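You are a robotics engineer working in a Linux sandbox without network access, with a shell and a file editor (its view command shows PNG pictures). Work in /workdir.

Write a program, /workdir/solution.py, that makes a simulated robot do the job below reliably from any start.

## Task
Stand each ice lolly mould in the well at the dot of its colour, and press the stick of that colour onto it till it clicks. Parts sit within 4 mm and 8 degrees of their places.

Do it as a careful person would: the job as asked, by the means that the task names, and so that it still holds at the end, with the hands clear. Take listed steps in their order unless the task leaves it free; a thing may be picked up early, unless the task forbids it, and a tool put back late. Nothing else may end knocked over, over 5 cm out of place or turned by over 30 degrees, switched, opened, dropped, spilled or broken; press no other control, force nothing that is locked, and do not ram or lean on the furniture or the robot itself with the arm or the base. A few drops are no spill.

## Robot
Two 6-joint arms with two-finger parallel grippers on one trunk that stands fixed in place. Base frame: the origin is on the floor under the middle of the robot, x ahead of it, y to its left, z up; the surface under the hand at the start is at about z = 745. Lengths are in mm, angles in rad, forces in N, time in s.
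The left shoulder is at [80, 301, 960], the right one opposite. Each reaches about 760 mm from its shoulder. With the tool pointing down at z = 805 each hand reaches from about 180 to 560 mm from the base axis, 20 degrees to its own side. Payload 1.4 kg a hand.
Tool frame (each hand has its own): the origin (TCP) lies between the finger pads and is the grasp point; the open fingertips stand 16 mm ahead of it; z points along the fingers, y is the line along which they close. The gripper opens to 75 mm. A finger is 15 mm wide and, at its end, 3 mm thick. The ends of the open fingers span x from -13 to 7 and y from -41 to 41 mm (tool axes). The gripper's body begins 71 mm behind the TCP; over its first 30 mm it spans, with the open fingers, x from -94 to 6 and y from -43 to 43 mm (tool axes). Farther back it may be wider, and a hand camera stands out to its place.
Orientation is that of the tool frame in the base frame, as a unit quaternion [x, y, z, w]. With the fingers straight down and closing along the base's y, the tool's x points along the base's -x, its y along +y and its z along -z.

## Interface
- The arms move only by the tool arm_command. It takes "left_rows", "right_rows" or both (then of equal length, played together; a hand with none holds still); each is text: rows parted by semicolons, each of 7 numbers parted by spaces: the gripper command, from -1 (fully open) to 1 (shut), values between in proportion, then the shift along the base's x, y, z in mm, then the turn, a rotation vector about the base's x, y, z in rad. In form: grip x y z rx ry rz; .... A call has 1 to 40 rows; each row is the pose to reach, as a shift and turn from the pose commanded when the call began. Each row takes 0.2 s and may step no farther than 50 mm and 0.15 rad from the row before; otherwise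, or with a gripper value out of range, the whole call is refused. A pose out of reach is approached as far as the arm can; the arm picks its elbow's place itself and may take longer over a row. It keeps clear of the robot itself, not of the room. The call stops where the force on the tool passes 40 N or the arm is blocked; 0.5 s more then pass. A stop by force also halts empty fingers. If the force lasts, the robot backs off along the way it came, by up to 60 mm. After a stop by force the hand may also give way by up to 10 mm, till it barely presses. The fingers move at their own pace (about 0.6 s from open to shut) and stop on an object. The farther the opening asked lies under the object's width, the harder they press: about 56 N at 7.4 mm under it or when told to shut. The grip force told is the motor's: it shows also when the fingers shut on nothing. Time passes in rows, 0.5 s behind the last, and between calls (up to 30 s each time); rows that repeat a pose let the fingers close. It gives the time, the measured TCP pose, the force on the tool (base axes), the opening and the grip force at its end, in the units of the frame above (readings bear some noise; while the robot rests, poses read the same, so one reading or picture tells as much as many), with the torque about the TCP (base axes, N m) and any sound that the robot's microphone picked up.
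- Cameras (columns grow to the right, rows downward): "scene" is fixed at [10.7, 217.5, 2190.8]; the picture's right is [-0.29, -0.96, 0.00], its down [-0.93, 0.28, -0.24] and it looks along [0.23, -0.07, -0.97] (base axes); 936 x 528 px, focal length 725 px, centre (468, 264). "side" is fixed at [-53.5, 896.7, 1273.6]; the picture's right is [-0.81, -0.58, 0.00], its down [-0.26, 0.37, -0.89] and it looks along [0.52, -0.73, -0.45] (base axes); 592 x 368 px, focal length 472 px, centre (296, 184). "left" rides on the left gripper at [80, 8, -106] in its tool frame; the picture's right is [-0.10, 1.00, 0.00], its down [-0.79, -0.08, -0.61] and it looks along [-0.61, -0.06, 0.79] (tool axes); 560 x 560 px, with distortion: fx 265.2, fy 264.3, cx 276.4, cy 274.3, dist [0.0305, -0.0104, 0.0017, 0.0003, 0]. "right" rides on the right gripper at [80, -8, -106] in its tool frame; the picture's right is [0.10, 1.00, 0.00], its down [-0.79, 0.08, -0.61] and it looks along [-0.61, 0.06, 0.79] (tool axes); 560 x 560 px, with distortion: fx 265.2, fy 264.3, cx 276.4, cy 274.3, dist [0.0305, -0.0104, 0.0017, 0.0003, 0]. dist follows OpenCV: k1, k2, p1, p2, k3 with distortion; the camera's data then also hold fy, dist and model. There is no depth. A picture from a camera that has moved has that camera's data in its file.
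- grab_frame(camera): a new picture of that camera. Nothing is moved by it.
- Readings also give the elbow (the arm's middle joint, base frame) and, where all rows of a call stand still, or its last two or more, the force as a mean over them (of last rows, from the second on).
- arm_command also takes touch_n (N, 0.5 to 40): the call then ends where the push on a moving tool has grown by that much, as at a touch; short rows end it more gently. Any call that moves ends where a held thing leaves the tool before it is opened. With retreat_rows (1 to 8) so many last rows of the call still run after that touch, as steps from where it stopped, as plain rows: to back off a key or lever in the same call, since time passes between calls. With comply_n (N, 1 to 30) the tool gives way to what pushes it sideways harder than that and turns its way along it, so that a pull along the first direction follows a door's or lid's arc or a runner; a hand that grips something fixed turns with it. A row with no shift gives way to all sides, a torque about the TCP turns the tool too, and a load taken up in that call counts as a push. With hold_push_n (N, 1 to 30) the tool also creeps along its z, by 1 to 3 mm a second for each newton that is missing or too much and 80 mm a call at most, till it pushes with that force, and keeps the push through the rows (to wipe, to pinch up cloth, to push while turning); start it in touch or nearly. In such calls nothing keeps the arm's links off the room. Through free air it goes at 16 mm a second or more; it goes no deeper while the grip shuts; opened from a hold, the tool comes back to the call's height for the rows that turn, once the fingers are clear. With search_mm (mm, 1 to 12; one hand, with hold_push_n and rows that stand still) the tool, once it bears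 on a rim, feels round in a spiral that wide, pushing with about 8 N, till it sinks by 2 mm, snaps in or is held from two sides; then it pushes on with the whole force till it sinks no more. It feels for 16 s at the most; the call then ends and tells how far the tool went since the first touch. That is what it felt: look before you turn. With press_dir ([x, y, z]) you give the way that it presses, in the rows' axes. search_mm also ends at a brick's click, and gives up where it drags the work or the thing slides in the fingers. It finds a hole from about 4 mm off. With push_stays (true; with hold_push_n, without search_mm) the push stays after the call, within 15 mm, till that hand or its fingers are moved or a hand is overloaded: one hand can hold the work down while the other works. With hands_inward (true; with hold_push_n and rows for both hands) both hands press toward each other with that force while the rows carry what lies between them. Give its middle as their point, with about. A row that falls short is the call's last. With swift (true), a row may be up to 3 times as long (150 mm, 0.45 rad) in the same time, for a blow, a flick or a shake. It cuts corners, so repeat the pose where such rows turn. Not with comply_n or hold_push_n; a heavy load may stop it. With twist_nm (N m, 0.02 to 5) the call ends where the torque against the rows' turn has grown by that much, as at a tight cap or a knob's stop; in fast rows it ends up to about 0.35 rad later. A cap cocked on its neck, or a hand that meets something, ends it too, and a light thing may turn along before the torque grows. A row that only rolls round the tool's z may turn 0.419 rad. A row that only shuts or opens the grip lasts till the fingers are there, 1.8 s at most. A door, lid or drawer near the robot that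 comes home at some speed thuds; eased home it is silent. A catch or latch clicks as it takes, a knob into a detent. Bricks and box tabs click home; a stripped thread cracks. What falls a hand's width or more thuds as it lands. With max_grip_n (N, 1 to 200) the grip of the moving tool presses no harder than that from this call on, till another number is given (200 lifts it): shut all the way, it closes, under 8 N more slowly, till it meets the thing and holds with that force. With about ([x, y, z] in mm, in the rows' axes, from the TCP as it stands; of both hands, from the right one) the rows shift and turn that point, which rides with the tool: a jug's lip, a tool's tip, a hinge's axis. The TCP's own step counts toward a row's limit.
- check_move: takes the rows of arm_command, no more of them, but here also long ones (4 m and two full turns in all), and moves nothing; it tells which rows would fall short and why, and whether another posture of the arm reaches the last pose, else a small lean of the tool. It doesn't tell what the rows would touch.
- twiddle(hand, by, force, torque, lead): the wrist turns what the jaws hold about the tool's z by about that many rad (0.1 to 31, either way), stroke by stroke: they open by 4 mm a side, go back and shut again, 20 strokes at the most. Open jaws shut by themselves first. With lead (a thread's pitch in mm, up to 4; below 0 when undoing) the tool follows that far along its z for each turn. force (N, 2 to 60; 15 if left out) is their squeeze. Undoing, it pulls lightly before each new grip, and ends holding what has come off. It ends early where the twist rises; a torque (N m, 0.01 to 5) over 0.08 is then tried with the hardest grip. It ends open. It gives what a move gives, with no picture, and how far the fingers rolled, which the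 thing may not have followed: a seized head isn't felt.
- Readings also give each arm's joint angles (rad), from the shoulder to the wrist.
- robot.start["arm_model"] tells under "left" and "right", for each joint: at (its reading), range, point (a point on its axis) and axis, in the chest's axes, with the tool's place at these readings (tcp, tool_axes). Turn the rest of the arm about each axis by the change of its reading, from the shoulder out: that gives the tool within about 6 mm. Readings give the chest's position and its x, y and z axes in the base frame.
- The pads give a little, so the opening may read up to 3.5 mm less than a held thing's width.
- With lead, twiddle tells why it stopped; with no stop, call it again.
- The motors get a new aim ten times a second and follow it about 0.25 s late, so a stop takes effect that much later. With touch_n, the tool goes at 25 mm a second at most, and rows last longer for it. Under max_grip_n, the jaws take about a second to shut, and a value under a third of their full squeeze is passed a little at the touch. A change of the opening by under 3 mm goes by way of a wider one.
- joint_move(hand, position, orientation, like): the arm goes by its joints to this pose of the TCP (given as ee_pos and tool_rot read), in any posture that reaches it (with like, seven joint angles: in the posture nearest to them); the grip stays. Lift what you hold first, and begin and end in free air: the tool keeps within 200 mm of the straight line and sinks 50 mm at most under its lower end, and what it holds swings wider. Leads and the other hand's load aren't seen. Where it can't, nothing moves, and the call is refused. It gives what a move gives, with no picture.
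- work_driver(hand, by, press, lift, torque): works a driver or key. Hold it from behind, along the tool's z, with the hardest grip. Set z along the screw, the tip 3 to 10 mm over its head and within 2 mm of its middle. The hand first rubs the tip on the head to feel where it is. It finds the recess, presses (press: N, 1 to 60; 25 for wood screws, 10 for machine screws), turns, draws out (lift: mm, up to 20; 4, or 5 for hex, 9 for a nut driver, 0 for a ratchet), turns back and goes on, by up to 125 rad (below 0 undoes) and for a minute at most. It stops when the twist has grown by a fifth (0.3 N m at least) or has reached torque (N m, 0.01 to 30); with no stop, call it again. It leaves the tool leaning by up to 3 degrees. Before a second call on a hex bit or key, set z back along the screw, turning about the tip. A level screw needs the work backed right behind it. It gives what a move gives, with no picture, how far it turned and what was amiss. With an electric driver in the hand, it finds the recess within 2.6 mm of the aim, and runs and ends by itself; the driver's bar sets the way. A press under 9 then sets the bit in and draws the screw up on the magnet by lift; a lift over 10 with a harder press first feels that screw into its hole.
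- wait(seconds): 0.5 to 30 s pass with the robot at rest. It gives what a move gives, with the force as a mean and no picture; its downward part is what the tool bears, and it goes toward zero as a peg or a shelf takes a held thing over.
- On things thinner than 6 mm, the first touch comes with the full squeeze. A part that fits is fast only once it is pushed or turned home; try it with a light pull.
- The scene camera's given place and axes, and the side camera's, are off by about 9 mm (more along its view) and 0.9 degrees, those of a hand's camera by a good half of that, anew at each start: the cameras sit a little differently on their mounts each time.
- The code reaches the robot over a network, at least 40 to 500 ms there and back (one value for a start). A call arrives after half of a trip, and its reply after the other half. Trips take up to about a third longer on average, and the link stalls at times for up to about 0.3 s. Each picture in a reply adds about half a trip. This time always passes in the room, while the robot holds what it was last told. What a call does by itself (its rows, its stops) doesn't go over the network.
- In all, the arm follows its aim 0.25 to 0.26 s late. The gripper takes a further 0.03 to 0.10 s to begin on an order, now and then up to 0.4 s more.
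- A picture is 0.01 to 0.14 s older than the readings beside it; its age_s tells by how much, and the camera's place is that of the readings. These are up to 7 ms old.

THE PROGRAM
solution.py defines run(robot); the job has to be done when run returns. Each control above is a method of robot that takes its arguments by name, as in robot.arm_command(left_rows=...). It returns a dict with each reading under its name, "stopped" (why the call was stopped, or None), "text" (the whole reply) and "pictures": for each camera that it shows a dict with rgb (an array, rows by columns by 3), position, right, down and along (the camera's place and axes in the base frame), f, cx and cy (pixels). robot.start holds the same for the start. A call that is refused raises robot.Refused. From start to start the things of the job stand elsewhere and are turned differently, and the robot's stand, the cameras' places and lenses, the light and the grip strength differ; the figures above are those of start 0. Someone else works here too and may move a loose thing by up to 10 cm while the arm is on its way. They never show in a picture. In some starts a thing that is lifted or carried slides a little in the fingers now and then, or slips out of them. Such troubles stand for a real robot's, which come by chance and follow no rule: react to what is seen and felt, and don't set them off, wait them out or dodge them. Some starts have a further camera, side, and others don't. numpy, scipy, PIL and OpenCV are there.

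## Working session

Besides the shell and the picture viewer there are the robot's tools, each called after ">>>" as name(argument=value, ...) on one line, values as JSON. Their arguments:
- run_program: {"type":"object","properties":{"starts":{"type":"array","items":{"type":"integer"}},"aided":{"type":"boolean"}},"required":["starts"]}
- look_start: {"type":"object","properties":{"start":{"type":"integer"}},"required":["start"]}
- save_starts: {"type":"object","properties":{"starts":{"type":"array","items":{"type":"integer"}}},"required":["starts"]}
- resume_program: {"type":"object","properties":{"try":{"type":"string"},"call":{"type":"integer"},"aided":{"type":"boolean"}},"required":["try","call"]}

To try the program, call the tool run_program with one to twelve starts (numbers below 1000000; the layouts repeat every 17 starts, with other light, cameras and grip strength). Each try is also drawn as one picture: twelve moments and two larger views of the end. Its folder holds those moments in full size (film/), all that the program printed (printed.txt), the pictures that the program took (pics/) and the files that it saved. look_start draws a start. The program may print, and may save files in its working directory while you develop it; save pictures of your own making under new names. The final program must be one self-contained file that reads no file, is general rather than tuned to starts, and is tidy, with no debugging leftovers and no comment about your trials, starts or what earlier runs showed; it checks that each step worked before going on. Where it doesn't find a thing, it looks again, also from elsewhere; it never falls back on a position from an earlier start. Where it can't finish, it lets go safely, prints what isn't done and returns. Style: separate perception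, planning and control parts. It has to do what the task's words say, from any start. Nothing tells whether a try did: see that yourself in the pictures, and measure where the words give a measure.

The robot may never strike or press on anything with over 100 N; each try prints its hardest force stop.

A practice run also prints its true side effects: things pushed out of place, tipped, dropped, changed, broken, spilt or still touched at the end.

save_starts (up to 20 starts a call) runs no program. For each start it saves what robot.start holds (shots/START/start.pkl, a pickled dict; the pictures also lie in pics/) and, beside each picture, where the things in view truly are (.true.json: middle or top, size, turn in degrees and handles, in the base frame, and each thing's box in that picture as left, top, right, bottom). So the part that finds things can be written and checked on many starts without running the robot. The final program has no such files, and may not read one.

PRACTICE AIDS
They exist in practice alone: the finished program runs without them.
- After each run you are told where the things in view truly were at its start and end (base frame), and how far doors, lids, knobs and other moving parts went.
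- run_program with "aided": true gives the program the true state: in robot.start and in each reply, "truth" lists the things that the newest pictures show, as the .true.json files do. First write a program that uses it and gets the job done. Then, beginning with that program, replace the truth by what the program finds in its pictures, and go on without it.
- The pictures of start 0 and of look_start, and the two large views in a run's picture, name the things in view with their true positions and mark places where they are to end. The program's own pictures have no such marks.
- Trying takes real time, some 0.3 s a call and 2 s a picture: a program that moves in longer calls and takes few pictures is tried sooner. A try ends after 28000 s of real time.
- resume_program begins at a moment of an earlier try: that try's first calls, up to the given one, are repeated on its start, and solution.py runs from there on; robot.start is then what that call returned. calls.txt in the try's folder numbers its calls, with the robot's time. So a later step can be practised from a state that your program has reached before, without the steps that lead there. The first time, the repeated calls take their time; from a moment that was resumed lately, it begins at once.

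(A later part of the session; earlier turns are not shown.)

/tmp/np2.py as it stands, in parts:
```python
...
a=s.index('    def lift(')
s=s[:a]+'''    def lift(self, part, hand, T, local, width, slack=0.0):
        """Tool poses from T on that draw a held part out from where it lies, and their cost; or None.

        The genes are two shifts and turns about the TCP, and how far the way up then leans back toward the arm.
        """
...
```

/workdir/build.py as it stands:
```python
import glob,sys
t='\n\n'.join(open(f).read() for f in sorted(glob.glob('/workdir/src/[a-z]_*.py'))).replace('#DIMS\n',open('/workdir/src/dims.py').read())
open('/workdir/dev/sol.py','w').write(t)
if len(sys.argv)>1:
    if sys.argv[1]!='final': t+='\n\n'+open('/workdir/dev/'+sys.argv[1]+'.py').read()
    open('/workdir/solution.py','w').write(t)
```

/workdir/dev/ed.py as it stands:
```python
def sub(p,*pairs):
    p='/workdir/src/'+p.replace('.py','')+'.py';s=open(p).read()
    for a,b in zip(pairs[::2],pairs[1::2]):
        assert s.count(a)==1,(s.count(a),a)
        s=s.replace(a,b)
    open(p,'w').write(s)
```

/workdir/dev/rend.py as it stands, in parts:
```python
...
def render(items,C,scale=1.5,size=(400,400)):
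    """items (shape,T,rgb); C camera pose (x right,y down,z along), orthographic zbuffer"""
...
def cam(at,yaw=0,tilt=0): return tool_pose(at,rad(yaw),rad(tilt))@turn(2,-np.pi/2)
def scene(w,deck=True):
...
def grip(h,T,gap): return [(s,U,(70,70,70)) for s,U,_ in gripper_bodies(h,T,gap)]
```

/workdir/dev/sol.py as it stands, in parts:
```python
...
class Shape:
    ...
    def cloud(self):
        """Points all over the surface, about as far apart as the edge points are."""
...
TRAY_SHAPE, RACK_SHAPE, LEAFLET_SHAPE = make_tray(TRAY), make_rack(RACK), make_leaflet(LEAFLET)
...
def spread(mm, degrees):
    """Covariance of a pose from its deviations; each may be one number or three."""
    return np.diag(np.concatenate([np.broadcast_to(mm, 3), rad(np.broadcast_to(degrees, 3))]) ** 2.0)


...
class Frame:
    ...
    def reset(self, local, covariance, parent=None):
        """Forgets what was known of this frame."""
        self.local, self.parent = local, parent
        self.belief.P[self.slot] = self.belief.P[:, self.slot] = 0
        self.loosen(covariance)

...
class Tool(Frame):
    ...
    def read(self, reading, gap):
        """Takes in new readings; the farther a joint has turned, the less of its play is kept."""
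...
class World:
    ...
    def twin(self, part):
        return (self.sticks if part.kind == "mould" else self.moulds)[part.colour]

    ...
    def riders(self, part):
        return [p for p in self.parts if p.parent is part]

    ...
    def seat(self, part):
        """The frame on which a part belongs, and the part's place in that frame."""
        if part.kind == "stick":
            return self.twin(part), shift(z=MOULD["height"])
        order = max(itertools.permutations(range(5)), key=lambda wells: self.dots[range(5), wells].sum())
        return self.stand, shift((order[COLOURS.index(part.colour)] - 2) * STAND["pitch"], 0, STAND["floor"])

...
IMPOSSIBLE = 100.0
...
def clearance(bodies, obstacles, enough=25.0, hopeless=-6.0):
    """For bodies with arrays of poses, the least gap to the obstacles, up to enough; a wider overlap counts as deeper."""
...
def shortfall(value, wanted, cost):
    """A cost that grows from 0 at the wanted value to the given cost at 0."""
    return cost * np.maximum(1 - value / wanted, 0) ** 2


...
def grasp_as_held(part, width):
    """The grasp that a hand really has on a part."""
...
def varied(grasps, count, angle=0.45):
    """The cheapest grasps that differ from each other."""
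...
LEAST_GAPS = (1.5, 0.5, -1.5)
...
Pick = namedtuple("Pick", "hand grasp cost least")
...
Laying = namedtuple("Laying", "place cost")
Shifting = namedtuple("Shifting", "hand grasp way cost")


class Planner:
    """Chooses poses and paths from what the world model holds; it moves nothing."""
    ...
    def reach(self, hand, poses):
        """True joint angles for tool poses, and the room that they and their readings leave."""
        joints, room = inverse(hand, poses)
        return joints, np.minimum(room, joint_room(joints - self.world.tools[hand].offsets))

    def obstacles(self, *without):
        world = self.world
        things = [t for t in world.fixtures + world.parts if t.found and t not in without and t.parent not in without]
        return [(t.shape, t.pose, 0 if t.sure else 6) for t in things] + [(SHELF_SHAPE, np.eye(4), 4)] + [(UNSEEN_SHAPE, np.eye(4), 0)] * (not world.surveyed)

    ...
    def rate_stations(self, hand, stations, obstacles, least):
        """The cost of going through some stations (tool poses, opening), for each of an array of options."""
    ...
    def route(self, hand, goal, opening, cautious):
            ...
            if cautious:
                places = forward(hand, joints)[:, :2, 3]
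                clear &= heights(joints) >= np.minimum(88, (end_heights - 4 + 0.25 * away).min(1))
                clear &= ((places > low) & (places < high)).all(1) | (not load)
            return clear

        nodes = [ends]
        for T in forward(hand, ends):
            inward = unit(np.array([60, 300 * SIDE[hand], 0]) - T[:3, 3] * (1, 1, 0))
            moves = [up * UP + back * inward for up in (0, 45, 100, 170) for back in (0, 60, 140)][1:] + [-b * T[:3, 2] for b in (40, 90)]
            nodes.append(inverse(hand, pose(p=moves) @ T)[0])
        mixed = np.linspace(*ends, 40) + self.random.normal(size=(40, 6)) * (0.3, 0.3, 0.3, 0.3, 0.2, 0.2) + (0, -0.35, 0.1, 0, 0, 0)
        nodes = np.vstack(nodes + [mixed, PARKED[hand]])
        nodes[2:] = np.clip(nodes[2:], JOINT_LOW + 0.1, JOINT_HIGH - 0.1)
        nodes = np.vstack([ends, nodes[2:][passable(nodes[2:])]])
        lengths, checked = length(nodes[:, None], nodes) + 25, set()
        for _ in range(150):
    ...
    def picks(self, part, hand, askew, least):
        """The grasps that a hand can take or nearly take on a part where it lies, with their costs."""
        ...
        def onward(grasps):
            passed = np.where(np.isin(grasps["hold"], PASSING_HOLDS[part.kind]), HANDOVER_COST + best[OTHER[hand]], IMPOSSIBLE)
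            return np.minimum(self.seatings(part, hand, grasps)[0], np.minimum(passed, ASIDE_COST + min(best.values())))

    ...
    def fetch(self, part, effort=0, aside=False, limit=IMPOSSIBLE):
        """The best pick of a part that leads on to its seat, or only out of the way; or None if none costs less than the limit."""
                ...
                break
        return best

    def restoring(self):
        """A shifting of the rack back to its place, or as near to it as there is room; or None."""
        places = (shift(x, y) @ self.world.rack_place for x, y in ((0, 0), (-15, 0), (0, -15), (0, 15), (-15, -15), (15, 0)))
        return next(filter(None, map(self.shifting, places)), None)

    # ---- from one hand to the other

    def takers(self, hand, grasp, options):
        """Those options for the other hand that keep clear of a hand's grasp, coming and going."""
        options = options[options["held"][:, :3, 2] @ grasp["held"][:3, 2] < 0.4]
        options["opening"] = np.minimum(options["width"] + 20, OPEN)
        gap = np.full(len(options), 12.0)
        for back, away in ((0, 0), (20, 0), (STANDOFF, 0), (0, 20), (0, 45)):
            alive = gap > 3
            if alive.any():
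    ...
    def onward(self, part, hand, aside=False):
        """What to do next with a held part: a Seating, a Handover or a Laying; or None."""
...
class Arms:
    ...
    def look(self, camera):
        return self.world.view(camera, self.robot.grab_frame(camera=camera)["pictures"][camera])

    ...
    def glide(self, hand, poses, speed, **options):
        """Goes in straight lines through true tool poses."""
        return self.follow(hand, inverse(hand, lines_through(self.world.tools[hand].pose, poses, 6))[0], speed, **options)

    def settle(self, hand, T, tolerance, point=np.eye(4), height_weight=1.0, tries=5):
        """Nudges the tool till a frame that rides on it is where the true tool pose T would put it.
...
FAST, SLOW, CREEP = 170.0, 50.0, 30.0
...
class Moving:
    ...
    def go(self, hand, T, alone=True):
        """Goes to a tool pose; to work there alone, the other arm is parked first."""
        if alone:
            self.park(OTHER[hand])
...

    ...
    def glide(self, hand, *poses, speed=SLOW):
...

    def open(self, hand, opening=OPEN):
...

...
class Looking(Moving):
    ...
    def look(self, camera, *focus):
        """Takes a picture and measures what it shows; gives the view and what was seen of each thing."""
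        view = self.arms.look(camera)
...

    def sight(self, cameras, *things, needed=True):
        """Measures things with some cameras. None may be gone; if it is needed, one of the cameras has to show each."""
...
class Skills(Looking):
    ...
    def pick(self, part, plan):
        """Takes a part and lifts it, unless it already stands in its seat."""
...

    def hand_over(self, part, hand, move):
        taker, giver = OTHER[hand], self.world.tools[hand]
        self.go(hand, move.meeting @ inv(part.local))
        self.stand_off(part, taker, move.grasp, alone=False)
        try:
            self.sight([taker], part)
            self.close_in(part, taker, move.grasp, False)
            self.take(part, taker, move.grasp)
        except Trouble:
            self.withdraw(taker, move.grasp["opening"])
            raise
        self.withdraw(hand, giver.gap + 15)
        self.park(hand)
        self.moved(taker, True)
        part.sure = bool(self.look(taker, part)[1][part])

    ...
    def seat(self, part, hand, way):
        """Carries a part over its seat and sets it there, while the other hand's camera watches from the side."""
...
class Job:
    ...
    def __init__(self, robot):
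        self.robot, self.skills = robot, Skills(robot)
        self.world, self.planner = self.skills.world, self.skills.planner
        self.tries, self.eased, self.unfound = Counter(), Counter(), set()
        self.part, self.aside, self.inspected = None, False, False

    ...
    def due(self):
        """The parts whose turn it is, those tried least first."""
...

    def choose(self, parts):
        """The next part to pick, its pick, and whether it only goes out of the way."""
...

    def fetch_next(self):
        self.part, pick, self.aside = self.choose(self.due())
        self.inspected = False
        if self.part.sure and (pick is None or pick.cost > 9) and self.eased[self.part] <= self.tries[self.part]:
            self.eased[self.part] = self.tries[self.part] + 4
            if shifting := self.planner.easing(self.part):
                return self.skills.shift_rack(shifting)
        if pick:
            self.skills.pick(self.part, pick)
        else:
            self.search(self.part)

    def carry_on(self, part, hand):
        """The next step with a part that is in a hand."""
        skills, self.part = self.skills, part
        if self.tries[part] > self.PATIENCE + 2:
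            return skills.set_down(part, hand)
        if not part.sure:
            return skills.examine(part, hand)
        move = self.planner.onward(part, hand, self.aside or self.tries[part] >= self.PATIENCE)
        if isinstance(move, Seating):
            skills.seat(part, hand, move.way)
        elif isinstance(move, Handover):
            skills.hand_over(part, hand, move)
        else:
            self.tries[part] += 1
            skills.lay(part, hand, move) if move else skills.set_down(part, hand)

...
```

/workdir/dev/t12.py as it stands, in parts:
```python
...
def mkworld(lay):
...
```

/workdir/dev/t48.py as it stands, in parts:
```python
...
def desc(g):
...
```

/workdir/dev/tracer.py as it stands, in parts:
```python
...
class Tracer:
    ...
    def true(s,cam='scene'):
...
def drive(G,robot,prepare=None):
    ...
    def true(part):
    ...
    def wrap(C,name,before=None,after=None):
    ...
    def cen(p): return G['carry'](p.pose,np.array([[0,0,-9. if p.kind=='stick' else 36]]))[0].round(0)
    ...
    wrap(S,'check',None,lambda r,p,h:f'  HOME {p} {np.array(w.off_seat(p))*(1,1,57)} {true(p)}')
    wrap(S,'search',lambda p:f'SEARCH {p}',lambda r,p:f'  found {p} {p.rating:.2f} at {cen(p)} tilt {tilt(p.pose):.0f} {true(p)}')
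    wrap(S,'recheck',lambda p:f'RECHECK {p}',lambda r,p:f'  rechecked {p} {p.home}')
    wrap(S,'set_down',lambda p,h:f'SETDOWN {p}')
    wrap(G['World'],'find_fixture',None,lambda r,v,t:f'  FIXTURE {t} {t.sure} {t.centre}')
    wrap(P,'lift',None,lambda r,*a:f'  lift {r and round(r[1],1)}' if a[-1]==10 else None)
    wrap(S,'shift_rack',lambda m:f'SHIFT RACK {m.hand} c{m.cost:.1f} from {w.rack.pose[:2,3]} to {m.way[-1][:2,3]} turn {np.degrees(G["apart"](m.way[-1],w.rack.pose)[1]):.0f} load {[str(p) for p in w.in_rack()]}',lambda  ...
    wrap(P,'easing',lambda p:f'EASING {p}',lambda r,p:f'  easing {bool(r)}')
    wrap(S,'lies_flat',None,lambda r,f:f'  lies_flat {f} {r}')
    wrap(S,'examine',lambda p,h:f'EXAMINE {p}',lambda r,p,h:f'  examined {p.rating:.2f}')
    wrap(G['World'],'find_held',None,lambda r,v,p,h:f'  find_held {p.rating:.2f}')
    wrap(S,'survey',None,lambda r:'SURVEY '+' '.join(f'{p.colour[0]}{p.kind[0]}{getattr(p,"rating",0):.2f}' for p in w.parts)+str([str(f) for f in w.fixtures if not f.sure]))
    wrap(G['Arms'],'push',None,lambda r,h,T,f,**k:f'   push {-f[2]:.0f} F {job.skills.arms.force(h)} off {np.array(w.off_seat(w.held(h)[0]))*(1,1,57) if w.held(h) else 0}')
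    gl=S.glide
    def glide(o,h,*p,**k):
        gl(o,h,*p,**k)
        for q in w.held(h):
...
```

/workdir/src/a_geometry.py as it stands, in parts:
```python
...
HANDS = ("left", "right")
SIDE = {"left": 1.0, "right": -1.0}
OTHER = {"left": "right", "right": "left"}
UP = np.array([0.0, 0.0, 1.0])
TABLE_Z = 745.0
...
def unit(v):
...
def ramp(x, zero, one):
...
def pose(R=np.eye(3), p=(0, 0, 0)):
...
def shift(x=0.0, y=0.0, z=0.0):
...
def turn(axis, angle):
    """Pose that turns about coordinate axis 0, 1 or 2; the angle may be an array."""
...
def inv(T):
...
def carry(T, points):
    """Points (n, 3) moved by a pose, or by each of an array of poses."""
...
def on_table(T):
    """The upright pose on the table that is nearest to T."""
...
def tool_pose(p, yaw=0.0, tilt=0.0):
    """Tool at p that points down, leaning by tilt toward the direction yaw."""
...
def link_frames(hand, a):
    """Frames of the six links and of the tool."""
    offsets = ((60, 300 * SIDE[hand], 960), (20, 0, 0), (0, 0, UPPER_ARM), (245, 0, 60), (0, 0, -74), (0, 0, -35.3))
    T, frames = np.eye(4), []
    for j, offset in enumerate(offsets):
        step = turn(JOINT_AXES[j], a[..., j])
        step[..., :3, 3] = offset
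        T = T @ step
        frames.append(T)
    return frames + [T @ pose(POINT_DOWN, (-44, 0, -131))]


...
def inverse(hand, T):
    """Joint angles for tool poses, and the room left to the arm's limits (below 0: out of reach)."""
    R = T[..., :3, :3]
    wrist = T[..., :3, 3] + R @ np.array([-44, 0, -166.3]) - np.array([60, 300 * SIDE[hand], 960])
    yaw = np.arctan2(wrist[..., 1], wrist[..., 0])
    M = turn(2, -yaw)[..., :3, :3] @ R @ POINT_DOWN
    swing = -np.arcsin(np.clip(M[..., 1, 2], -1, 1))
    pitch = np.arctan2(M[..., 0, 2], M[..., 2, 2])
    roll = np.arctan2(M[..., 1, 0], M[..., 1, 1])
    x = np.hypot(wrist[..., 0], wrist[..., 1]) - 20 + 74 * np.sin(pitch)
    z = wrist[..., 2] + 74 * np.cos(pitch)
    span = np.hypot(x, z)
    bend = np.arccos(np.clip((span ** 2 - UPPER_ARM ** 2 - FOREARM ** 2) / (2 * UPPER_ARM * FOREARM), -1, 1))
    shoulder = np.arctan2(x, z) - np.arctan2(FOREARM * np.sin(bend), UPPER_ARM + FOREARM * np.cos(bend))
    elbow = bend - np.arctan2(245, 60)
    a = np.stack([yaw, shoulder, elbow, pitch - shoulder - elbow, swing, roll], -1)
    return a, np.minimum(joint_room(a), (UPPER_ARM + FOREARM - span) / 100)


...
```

```bash
cd /workdir/dev; export OMP_NUM_THREADS=1 OPENBLAS_NUM_THREADS=1; python3 - <<'E'
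from ed import sub
sub('a_geometry','''UP = np.array''','''SHOULDERS = {hand: np.array([60, 300 * side, 960]) for hand, side in SIDE.items()}
UP = np.array''','offsets = ((60, 300 * SIDE[hand], 960), (20','offsets = (SHOULDERS[hand], (20','- np.array([60, 300 * SIDE[hand], 960])','- SHOULDERS[hand]')
sub('g_planner','inward = unit(np.array([60, 300 * SIDE[hand], 0]) - T[:3, 3] * (1, 1, 0))','inward = unit((SHOULDERS[hand] - T[:3, 3]) * (1, 1, 0))',
'''Shifting = namedtuple("Shifting", "hand grasp way cost")
''','''Shifting = namedtuple("Shifting", "hand grasp way cost")
Raking = namedtuple("Raking", "grasp way cost")
''','''    # ---- from one hand to the other
''','''    # ---- drawing a far part nearer with another part

    def too_far(self, part):
        nearest = min(np.linalg.norm((part.pose[:3, 3] - shoulder)[:2]) for shoulder in SHOULDERS.values())
        return part.sure and nearest > 690 and not self.fetch(part, 0, True, 7.0)

    def raking(self, far, rake, hand, grasps):
        """With which of the grasps and along which tool poses the rake's low end, set down behind a far part, draws it nearer; or None."""
        outward, count = far.pose[:3, 3] - SHOULDERS[hand], 6000
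        ray = on_table(pose(p=far.pose[:3, 3]) @ turn(2, np.arctan2(outward[1], outward[0])))
        behind = carry(inv(ray) @ far.pose, far.shape.corners[np.abs(far.shape.corners[:, 2]) < 8])[:, 0].max() + 10
        grasps = grasps[self.random.integers(len(grasps), size=count)]
        yaw, tilt, roll = (self.random.uniform(a, b, count) for a, b in ((-0.35, 0.35), (0.6, 1.5), (-2, 2)))
        tools = tool_pose((0, 0, 0), yaw, tilt) @ turn(2, roll)
        points = carry(tools @ inv(grasps["held"]), rake.shape.cloud[::len(rake.shape.cloud) // 200])
        lowest = points[np.arange(count), points[..., 2].argmin(1)]
        hook = np.where(points[..., 2:] < lowest[:, None, 2:] + 15, points, lowest[:, None])
        low, high = hook.min(1), hook.max(1)
        tools[:, :3, 3] = np.c_[behind - low[:, 0], -(low + high)[:, 1] / 2, 13 - low[:, 2]]
        ways = np.array([ray @ shift(x, 0, z) @ tools for x, z in ((-25, 50), (0, 26), (0, 0), (-40, 0), (-80, 0), (-80, 60))])
        costs = grasps["cost"] + ((lowest - low)[:, 0] / 12) ** 2 + shortfall((high - low)[:, 1], 30, 2)
        costs += self.rate_stations(hand, [(T, grasps["width"]) for T in ways], self.obstacles(rake), 4)
        for k in np.argsort(costs)[:min(20, (costs < IMPOSSIBLE).sum())]:
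            moved = [(rake.shape, ways[:, k] @ inv(grasps["held"][k]), 0), (far.shape, ways[:, k] @ inv(ways[2, k]) @ far.pose, 0)]
            if clearance(moved, self.obstacles(rake, far))[2:].min() > 4:
                return Raking(grasps[k], ways[:, k], costs[k])
        return None

    def fetch_rake(self, far, rakes):
        """The best of some parts to draw a far part nearer with, and its pick; or None."""
        options = []
        for rake, hand in itertools.product(rakes, HANDS):
            grasps = self.picks(rake, hand, False, LEAST_GAPS[0])
            grasps = varied(grasps[grasps["cost"] < 6], 25, 0.2)
            raking = len(grasps) and self.raking(far, rake, hand, grasps)
            grasp = raking.grasp if raking else None
            lift = raking and self.lift(rake, hand, rake.pose @ grasp["pose"], inv(grasp["pose"]), grasp["width"], -1, 1)
            if lift:
                options.append((raking.cost + lift[1] + 3 * rake.home, rake, Pick(hand, grasp, grasp["cost"] + lift[1], LEAST_GAPS[0])))
        return min(options, key=lambda option: option[0])[1:] if options else None

    # ---- from one hand to the other
''')
sub('i_skills','''    def hand_over(self, part, hand, move):''','''    def rake(self, far, part, hand, way):
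        """Draws a far part nearer with a held one; afterwards it has to be seen anew."""
        self.go(hand, way[0])
        self.sight([hand], part, far, needed=False)
        far.sure = False
        self.glide(hand, *way[1:3], speed=CREEP)
        self.arms.settle(hand, way[2], 3.0, part.local, tries=2)
        self.glide(hand, *way[3:], speed=CREEP)
        part.sure = bool(self.look(hand, part)[1][part])

    def hand_over(self, part, hand, move):''')
sub('j_job','''self.tries, self.eased, self.unfound = Counter(), Counter(), set()
        self.part, self.aside, self.inspected = None, False, False''','''self.tries, self.eased, self.raked, self.unfound = Counter(), Counter(), Counter(), set()
        self.part, self.far, self.aside, self.inspected = None, None, False, False''',
'''    def fetch_next(self):
        self.part, pick, self.aside = self.choose(self.due())
        self.inspected = False
''','''    def fetch_rake(self, far):
        """Picks a part to draw a far one nearer with; False if none will do."""
        world = self.world
        self.raked[far] += 1
        found = self.planner.fetch_rake(far, [p for p in world.parts if p.sure and p is not far and not p.clicked and not world.riders(p)])
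        if found:
            self.part, pick = found
            self.skills.pick(self.part, pick)
            self.far, self.aside = far, self.part.kind == "stick" and not world.twin(self.part).home
        return bool(found)

    def fetch_next(self):
        self.far, self.inspected = None, False
        if any(self.raked[part] < 4 and self.planner.too_far(part) and self.fetch_rake(part) for part in self.due()):
            return
        self.part, pick, self.aside = self.choose(self.due())
''','''        move = self.planner.onward(part, hand, self.aside''','''        far, self.far = self.far, None
        if far and (raking := self.planner.raking(far, part, hand, grasp_as_held(part, self.world.tools[hand].gap + 1)[None])):
            return skills.rake(far, part, hand, raking.way)
        move = self.planner.onward(part, hand, self.aside''')
E
cd ..; python3 build.py; cd dev; cat > t52.py <<'E'
from t42 import *
from rend import *
np.set_printoptions(precision=1,suppress=True)
ims=[]
for lay,allhome in ((15,0),(4,0),(15,1)):
    w=mkworld(lay);P=Planner(w);far=w.sticks['orange']
    for p in w.parts:
        if p.kind=='mould' or allhome and p is not far: f,l=w.seat(p);p.reset(l,spread(1,1),f);p.home=True;p.clicked=p.kind=='stick'
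    if lay==15 and not allhome: w.sticks['green'].found=w.sticks['green'].sure=False
    T0=time.time();print(lay,P.too_far(far));f=P.fetch_rake(far,[p for p in w.parts if p.sure and p is not far and not p.clicked and not w.riders(p)])
    print(f and (str(f[0]),f[1].hand,desc(f[1].grasp),f[1].cost),time.time()-T0)
    if f:
        t,p=f;h,g=p.hand,p.grasp;w.tools[h].read(inverse(h,shift(z=74)@t.pose@g['pose'])[0],g['width']-1);t.reset(inv(g['held']),spread(1,1),w.tools[h])
        r=P.raking(far,t,h,grasp_as_held(t,g['width'])[None]);print(r.cost,P.reach(h,r.way)[1]*100,time.time()-T0)
        w.tools[h].read(inverse(h,r.way[2])[0],g['width']-1);it=scene(w)+grip(h,r.way[2],g['width']);it=[i for i in it if i[0] is not LEAFLET_SHAPE]
        at=far.pose[:3,3]+(-50,0,30)
        ims.append(np.vstack([render(it,cam(at,0,0),1.5,(480,400)),render(it,cam(at,105,88),1.5,(480,400))]))
cv2.imwrite('/workdir/v/a.png',np.hstack(ims)[...,::-1])
E
rm -f ../v/a.png; python3 t52.py
```

```text
15 True
('red stick', 'right', 'h0 m0', np.float64(0.8025867807310589)) 10.993967294692993
2.774151658766185 [41.3 17.  16.5 56.4 88.7 95.5] 11.374106884002686
4 True
('blue stick', 'right', 'h0 m0', np.float64(0.7062039881061206)) 9.841051578521729
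1.7579794125528814 [26.8 22.  19.5 26.9 27.2 27.2] 10.3628408908844
15 True
None 1.1408019065856934
```

View /workdir/v/a.png

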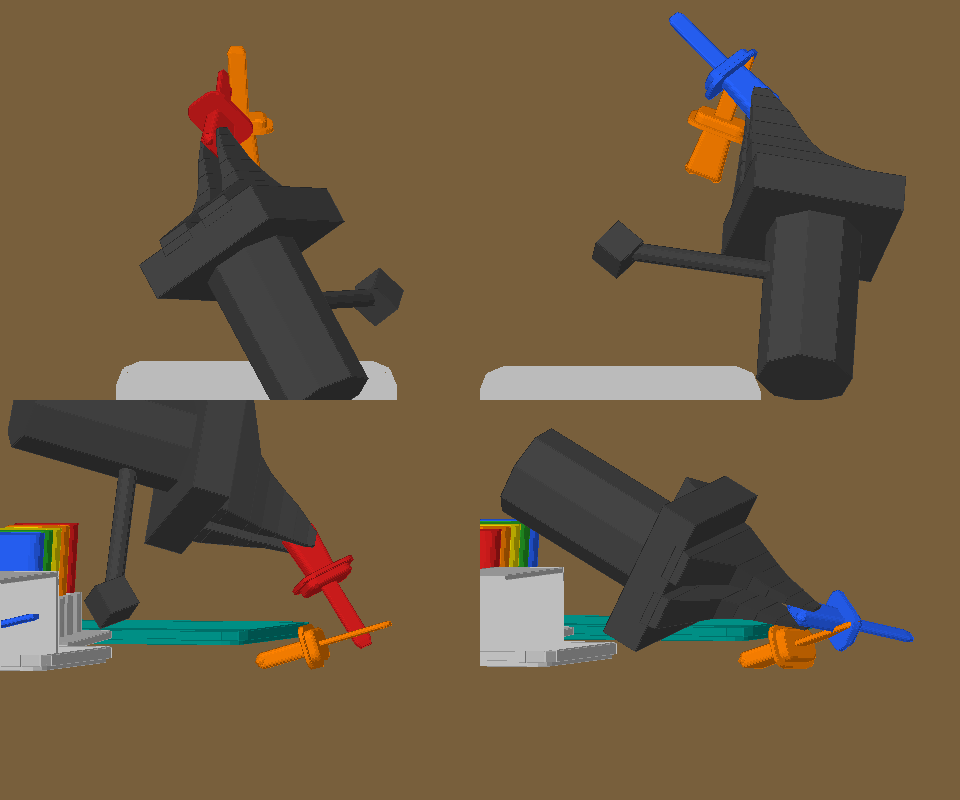

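```bash
cd /workdir/dev; export OMP_NUM_THREADS=1 OPENBLAS_NUM_THREADS=1; python3 - <<'E'
from ed import sub
sub('g_planner','''        hook = np.where(points[..., 2:] < lowest[:, None, 2:] + 15, points, lowest[:, None])
        low, high = hook.min(1), hook.max(1)
        tools[:, :3, 3] = np.c_[behind - low[:, 0], -(low + high)[:, 1] / 2, 13 - low[:, 2]]
''','''        hook = np.where(points[..., 2] < lowest[:, 2:] + 12, points[..., 0], np.inf)
        near = hook.min(1)
        face = np.where(hook < near[:, None] + 6, points[..., 1], np.nan)
        left, right = np.nanmax(face, 1), np.nanmin(face, 1)
        tools[:, :3, 3] = np.c_[behind - near, -(left + right) / 2, 13 - lowest[:, 2]]
''','''((lowest - low)[:, 0] / 12) ** 2 + shortfall((high - low)[:, 1], 30, 2)''','''((lowest[:, 0] - near) / 10) ** 2 + shortfall(left - right, 25, 2)''',
'''        costs += self.rate_stations(hand, [(T, grasps["width"]) for T in ways], self.obstacles(rake), 4)
''','''        costs += 3 * ramp(np.abs((ways[2] @ inv(grasps["held"]))[:, 2, 2]), 0.8, 0.3)
        costs += self.rate_stations(hand, [(T, grasps["width"]) for T in ways], self.obstacles(rake), 4)
''')
s=open('tracer.py').read()
s=s.replace("""    wrap(S,'lies_flat'""","""    wrap(S,'rake',lambda f,p,h,way:f'RAKE {f} at {cen(f)} {true(f)} with {p} {h} room {job.planner.reach(h,way)[1]*100}',lambda r,f,p,h,way:f'  raked {true(f)}')
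    wrap(P,'fetch_rake',lambda f,r:f'FETCH RAKE for {f}',lambda r,*a:f'  rake {r and str(r[0])}')
    wrap(S,'lies_flat'""")
open('tracer.py','w').write(s)
E
cd ..; python3 build.py w_job; cd dev; python3 t52.py
```

```text
15 True
('red stick', 'right', 'h0 m0', np.float64(0.4525568025395786)) 9.185598611831665
2.6679495808649722 [38.3 14.4 14.3 54.3 94.3 92.2] 9.479211807250977
4 True
('blue stick', 'right', 'h0 m0', np.float64(0.3981148971106321)) 8.56282377243042
1.913267421531049 [39.1 16.9 18.4 58.4 98.3 91.8] 9.062418937683105
15 True
None 1.0348656177520752
```

>>> run_program(starts=[15,32,4,12,29,24], aided=true)

```text
start 15: the program ran to its end; ended at 1162 s after 513 calls; force stops 0; side effects: none; picture: runs/025_start15/film.png
truly, at the start (base frame, mm): white lolly stand middle [515.0, 185.0, 763.0], turned -82.0 degrees; red lolly mould middle [552.0, 508.0, 785.0], turned -145.0 degrees; orange lolly mould middle [306.0, 480.0, 781.0], turned -89.0 degrees; yellow lolly mould middle [561.0, 406.0, 785.0], turned -88.0 degrees; green lolly mould middle [477.0, 424.0, 785.0], turned -172.0 degrees; blue lolly mould middle [477.0, 592.0, 781.0], turned 69.0 degrees; red lolly stick middle [461.0, -75.0, 802.0], turned -90.0 degrees; orange lolly stick middle [786.0, -64.0, 762.0], turned 3.0 degrees; yellow lolly stick middle [434.0, -153.0, 802.0], turned 58.0 degrees; green lolly stick middle [480.0, 136.0, 779.0], turned -30.0 degrees; blue lolly stick middle [532.0, -17.0, 766.0], turned -7.0 degrees; teal tray middle [511.0, 435.0, 751.0], turned -90.0 degrees; grey tray middle [511.0, -75.0, 775.0], turned -90.0 degrees
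truly, at the end (base frame, mm): white lolly stand middle [515.0, 185.0, 763.0], turned -82.0 degrees; red lolly mould middle [502.0, 276.0, 791.0], turned -81.0 degrees; orange lolly mould middle [509.0, 230.0, 791.0], turned -82.0 degrees; yellow lolly mould middle [515.0, 185.0, 791.0], turned -80.0 degrees; green lolly mould middle [522.0, 139.0, 791.0], turned 99.0 degrees; blue lolly mould middle [528.0, 94.0, 791.0], turned 99.0 degrees; red lolly stick middle [503.0, 276.0, 818.0], turned -81.0 degrees; orange lolly stick middle [509.0, 230.0, 819.0], turned -81.0 degrees; yellow lolly stick middle [516.0, 185.0, 818.0], turned -80.0 degrees; green lolly stick middle [522.0, 139.0, 818.0], turned -80.0 degrees; blue lolly stick middle [527.0, 94.0, 819.0], turned -80.0 degrees; teal tray middle [511.0, 435.0, 751.0], turned -90.0 degrees
Trouble: the fingers have missed the orange stick
All five moulds stand in their wells, with their sticks clicked on.

start 32: the program ran to its end; ended at 1410 s after 512 calls; force stops 0; side effects: none; picture: runs/025_start32/film.png
truly, at the start (base frame, mm): white lolly stand middle [515.0, 185.0, 763.0], turned -82.0 degrees; red lolly mould middle [552.0, 508.0, 785.0], turned -145.0 degrees; orange lolly mould middle [306.0, 480.0, 781.0], turned -89.0 degrees; yellow lolly mould middle [561.0, 406.0, 785.0], turned -88.0 degrees; green lolly mould middle [477.0, 424.0, 785.0], turned -172.0 degrees; blue lolly mould middle [477.0, 592.0, 781.0], turned 69.0 degrees; red lolly stick middle [461.0, -75.0, 802.0], turned -90.0 degrees; orange lolly stick middle [786.0, -64.0, 762.0], turned 3.0 degrees; yellow lolly stick middle [434.0, -153.0, 802.0], turned 58.0 degrees; green lolly stick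 middle [480.0, 136.0, 779.0], turned -30.0 degrees; blue lolly stick middle [532.0, -17.0, 766.0], turned -7.0 degrees; teal tray middle [511.0, 435.0, 751.0], turned -90.0 degrees; grey tray middle [511.0, -75.0, 775.0], turned -90.0 degrees
truly, at the end (base frame, mm): white lolly stand middle [515.0, 185.0, 763.0], turned -82.0 degrees; red lolly mould middle [502.0, 276.0, 791.0], turned -81.0 degrees; orange lolly mould middle [509.0, 230.0, 791.0], turned -81.0 degrees; yellow lolly mould middle [515.0, 185.0, 791.0], turned -80.0 degrees; green lolly mould middle [521.0, 140.0, 791.0], turned 98.0 degrees; blue lolly mould middle [528.0, 94.0, 791.0], turned 100.0 degrees; red lolly stick middle [502.0, 276.0, 818.0], turned -81.0 degrees; orange lolly stick middle [509.0, 231.0, 818.0], turned 99.0 degrees; yellow lolly stick middle [515.0, 185.0, 819.0], turned -80.0 degrees; green lolly stick middle [521.0, 140.0, 819.0], turned -83.0 degrees; blue lolly stick middle [529.0, 94.0, 819.0], turned -79.0 degrees; teal tray middle [511.0, 435.0, 751.0], turned -90.0 degrees
Trouble: the blue stick has caught on the rack
Trouble: the rack isn't seen where it was
All five moulds stand in their wells, with their sticks clicked on.

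start 4: the program ran to its end; ended at 956 s after 475 calls; force stops 0; side effects: none; picture: runs/025_start4/film.png
truly, at the start (base frame, mm): white lolly stand middle [487.0, 71.0, 763.0], turned 97.0 degrees; red lolly mould middle [561.0, 364.0, 785.0], turned -86.0 degrees; orange lolly mould middle [426.0, 449.0, 781.0], turned -9.0 degrees; yellow lolly mould middle [545.0, 259.0, 785.0], turned -85.0 degrees; green lolly mould middle [464.0, 228.0, 781.0], turned 91.0 degrees; blue lolly mould middle [357.0, 342.0, 781.0], turned 91.0 degrees; red lolly stick middle [461.0, -175.0, 802.0], turned -90.0 degrees; orange lolly stick middle [789.0, -245.0, 762.0], turned -19.0 degrees; yellow lolly stick middle [333.0, -374.0, 762.0], turned -140.0 degrees; green lolly stick middle [420.0, -98.0, 768.0], turned -155.0 degrees; blue lolly stick middle [561.0, -150.0, 802.0], turned -90.0 degrees; teal tray middle [511.0, 335.0, 751.0], turned -90.0 degrees; grey tray middle [511.0, -175.0, 775.0], turned -90.0 degrees
truly, at the end (base frame, mm): white lolly stand middle [487.0, 71.0, 763.0], turned 97.0 degrees; red lolly mould middle [498.0, -20.0, 791.0], turned -83.0 degrees; orange lolly mould middle [493.0, 25.0, 791.0], turned -82.0 degrees; yellow lolly mould middle [487.0, 71.0, 791.0], turned -83.0 degrees; green lolly mould middle [482.0, 117.0, 791.0], turned 98.0 degrees; blue lolly mould middle [476.0, 162.0, 791.0], turned 98.0 degrees; red lolly stick middle [499.0, -20.0, 818.0], turned -83.0 degrees; orange lolly stick middle [493.0, 25.0, 819.0], turned -81.0 degrees; yellow lolly stick middle [488.0, 71.0, 819.0], turned -82.0 degrees; green lolly stick middle [482.0, 117.0, 818.0], turned 98.0 degrees; blue lolly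 stick middle [476.0, 162.0, 820.0], turned 98.0 degrees
Trouble: the blue stick doesn't sit right
All five moulds stand in their wells, with their sticks clicked on.

start 12: the program ran to its end; ended at 917 s after 432 calls; force stops 0; side effects: none; picture: runs/025_start12/film.png
truly, at the start (base frame, mm): white lolly stand middle [520.0, 175.0, 763.0], turned -90.0 degrees; red lolly mould middle [709.0, 517.0, 781.0], turned -17.0 degrees; orange lolly mould middle [436.0, 503.0, 785.0], turned -16.0 degrees; yellow lolly mould middle [545.0, 396.0, 785.0], turned -22.0 degrees; green lolly mould middle [476.0, 391.0, 785.0], turned 27.0 degrees; blue lolly mould middle [432.0, 439.0, 785.0], turned -78.0 degrees; red lolly stick middle [484.0, -17.0, 770.0], turned 111.0 degrees; orange lolly stick middle [560.0, -121.0, 802.0], turned -88.0 degrees; yellow lolly stick middle [496.0, -110.0, 766.0], turned 121.0 degrees; green lolly stick middle [361.0, 233.0, 763.0], turned 165.0 degrees; blue lolly stick middle [558.0, -71.0, 802.0], turned -88.0 degrees; teal tray middle [481.0, 452.0, 751.0], turned -75.0 degrees; grey tray middle [509.0, -98.0, 775.0], turned -88.0 degrees
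truly, at the end (base frame, mm): white lolly stand middle [520.0, 175.0, 763.0], turned -90.0 degrees; red lolly mould middle [520.0, 267.0, 791.0], turned -88.0 degrees; orange lolly mould middle [520.0, 221.0, 791.0], turned -89.0 degrees; yellow lolly mould middle [520.0, 175.0, 791.0], turned -89.0 degrees; green lolly mould middle [521.0, 130.0, 791.0], turned 90.0 degrees; blue lolly mould middle [521.0, 83.0, 791.0], turned -89.0 degrees; red lolly stick middle [520.0, 267.0, 818.0], turned 92.0 degrees; orange lolly stick middle [520.0, 221.0, 819.0], turned -88.0 degrees; yellow lolly stick middle [521.0, 175.0, 819.0], turned -89.0 degrees; green lolly stick middle [521.0, 130.0, 818.0], turned -88.0 degrees; blue lolly stick middle [521.0, 83.0, 819.0], turned -88.0 degrees; teal tray middle [481.0, 452.0, 751.0], turned -75.0 degrees
All five moulds stand in their wells, with their sticks clicked on.

start 29: the program ran to its end; ended at 1094 s after 448 calls; force stops 0; side effects: none; picture: runs/025_start29/film.png
truly, at the start (base frame, mm): white lolly stand middle [520.0, 176.0, 763.0], turned -90.0 degrees; red lolly mould middle [709.0, 518.0, 781.0], turned -17.0 degrees; orange lolly mould middle [436.0, 503.0, 785.0], turned -16.0 degrees; yellow lolly mould middle [545.0, 396.0, 785.0], turned -22.0 degrees; green lolly mould middle [475.0, 392.0, 785.0], turned 27.0 degrees; blue lolly mould middle [432.0, 439.0, 785.0], turned -77.0 degrees; red lolly stick middle [484.0, -16.0, 770.0], turned 111.0 degrees; orange lolly stick middle [560.0, -120.0, 802.0], turned -88.0 degrees; yellow lolly stick middle [496.0, -110.0, 766.0], turned 121.0 degrees; green lolly stick middle [361.0, 233.0, 763.0], turned 165.0 degrees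; blue lolly stick middle [558.0, -71.0, 802.0], turned -88.0 degrees; teal tray middle [480.0, 452.0, 751.0], turned -74.0 degrees; grey tray middle [509.0, -97.0, 775.0], turned -88.0 degrees
truly, at the end (base frame, mm): white lolly stand middle [520.0, 176.0, 763.0], turned -90.0 degrees; red lolly mould middle [520.0, 267.0, 791.0], turned -90.0 degrees; orange lolly mould middle [520.0, 222.0, 791.0], turned -88.0 degrees; yellow lolly mould middle [520.0, 175.0, 791.0], turned -89.0 degrees; green lolly mould middle [521.0, 129.0, 791.0], turned 92.0 degrees; blue lolly mould middle [521.0, 83.0, 791.0], turned -89.0 degrees; red lolly stick middle [520.0, 267.0, 818.0], turned 90.0 degrees; orange lolly stick middle [520.0, 222.0, 819.0], turned -89.0 degrees; yellow lolly stick middle [521.0, 175.0, 819.0], turned -88.0 degrees; green lolly stick middle [521.0, 129.0, 818.0], turned -88.0 degrees; blue lolly stick middle [521.0, 83.0, 818.0], turned -89.0 degrees; teal tray middle [480.0, 452.0, 751.0], turned -74.0 degrees
Trouble: the fingers don't get round the yellow stick
All five moulds stand in their wells, with their sticks clicked on.

start 24: the program ran to its end; ended at 1090 s after 491 calls; force stops 0; side effects: none; picture: runs/025_start24/film.png
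truly, at the start (base frame, mm): white lolly stand middle [484.0, 257.0, 763.0], turned -35.0 degrees; red lolly mould middle [562.0, 581.0, 785.0], turned -126.0 degrees; orange lolly mould middle [487.0, 586.0, 785.0], turned -166.0 degrees; yellow lolly mould middle [561.0, 506.0, 785.0], turned -88.0 degrees; green lolly mould middle [461.0, 478.0, 785.0], turned -81.0 degrees; blue lolly mould middle [360.0, 608.0, 781.0], turned -164.0 degrees; red lolly stick middle [372.0, 86.0, 762.0], turned -85.0 degrees; orange lolly stick middle [718.0, -156.0, 762.0], turned -70.0 degrees; yellow lolly stick middle [508.0, -99.0, 758.0], turned -105.0 degrees; green lolly stick middle [426.0, 83.0, 764.0], turned -86.0 degrees; blue lolly stick middle [601.0, 105.0, 769.0], turned 107.0 degrees; teal tray middle [511.0, 535.0, 751.0], turned -90.0 degrees
truly, at the end (base frame, mm): white lolly stand middle [484.0, 258.0, 763.0], turned -34.0 degrees; red lolly mould middle [408.0, 309.0, 791.0], turned -34.0 degrees; orange lolly mould middle [447.0, 283.0, 791.0], turned 146.0 degrees; yellow lolly mould middle [484.0, 258.0, 791.0], turned -33.0 degrees; green lolly mould middle [522.0, 231.0, 791.0], turned -34.0 degrees; blue lolly mould middle [560.0, 206.0, 791.0], turned -33.0 degrees; red lolly stick middle [408.0, 309.0, 818.0], turned 147.0 degrees; orange lolly stick middle [447.0, 284.0, 818.0], turned -32.0 degrees; yellow lolly stick middle [485.0, 258.0, 818.0], turned -33.0 degrees; green lolly stick middle [522.0, 232.0, 818.0], turned 147.0 degrees; blue lolly stick middle [561.0, 206.0, 818.0], turned -33.0 degrees; teal tray middle [511.0, 535.0, 751.0], turned -90.0 degrees
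All five moulds stand in their wells, with their sticks clicked on.
```

```bash
cd /workdir; ls; ls runs | tail -20; wc -l src/*
```

```text
build.py
dev
dump.py
kin0.py
ov.py
ovz.py
pics
raw.py
runs
shots
solution.py
src
start0
tr.sh
v
022_start14
022_start16
022_start4
022_start5
022_start8
023_start35
023_start40
024_start11
024_start12
024_start14
024_start19
024_start20
024_start7
024_start8
025_start12
025_start15
025_start24
025_start29
025_start32
025_start4
   163 src/a_geometry.py
   251 src/b_shapes.py
   397 src/c_vision.py
   128 src/d_belief.py
     9 src/dims.py
   412 src/e_world.py
   144 src/f_grasps.py
   511 src/g_planner.py
   128 src/h_control.py
   434 src/i_skills.py
   153 src/j_job.py
  2730 total
```

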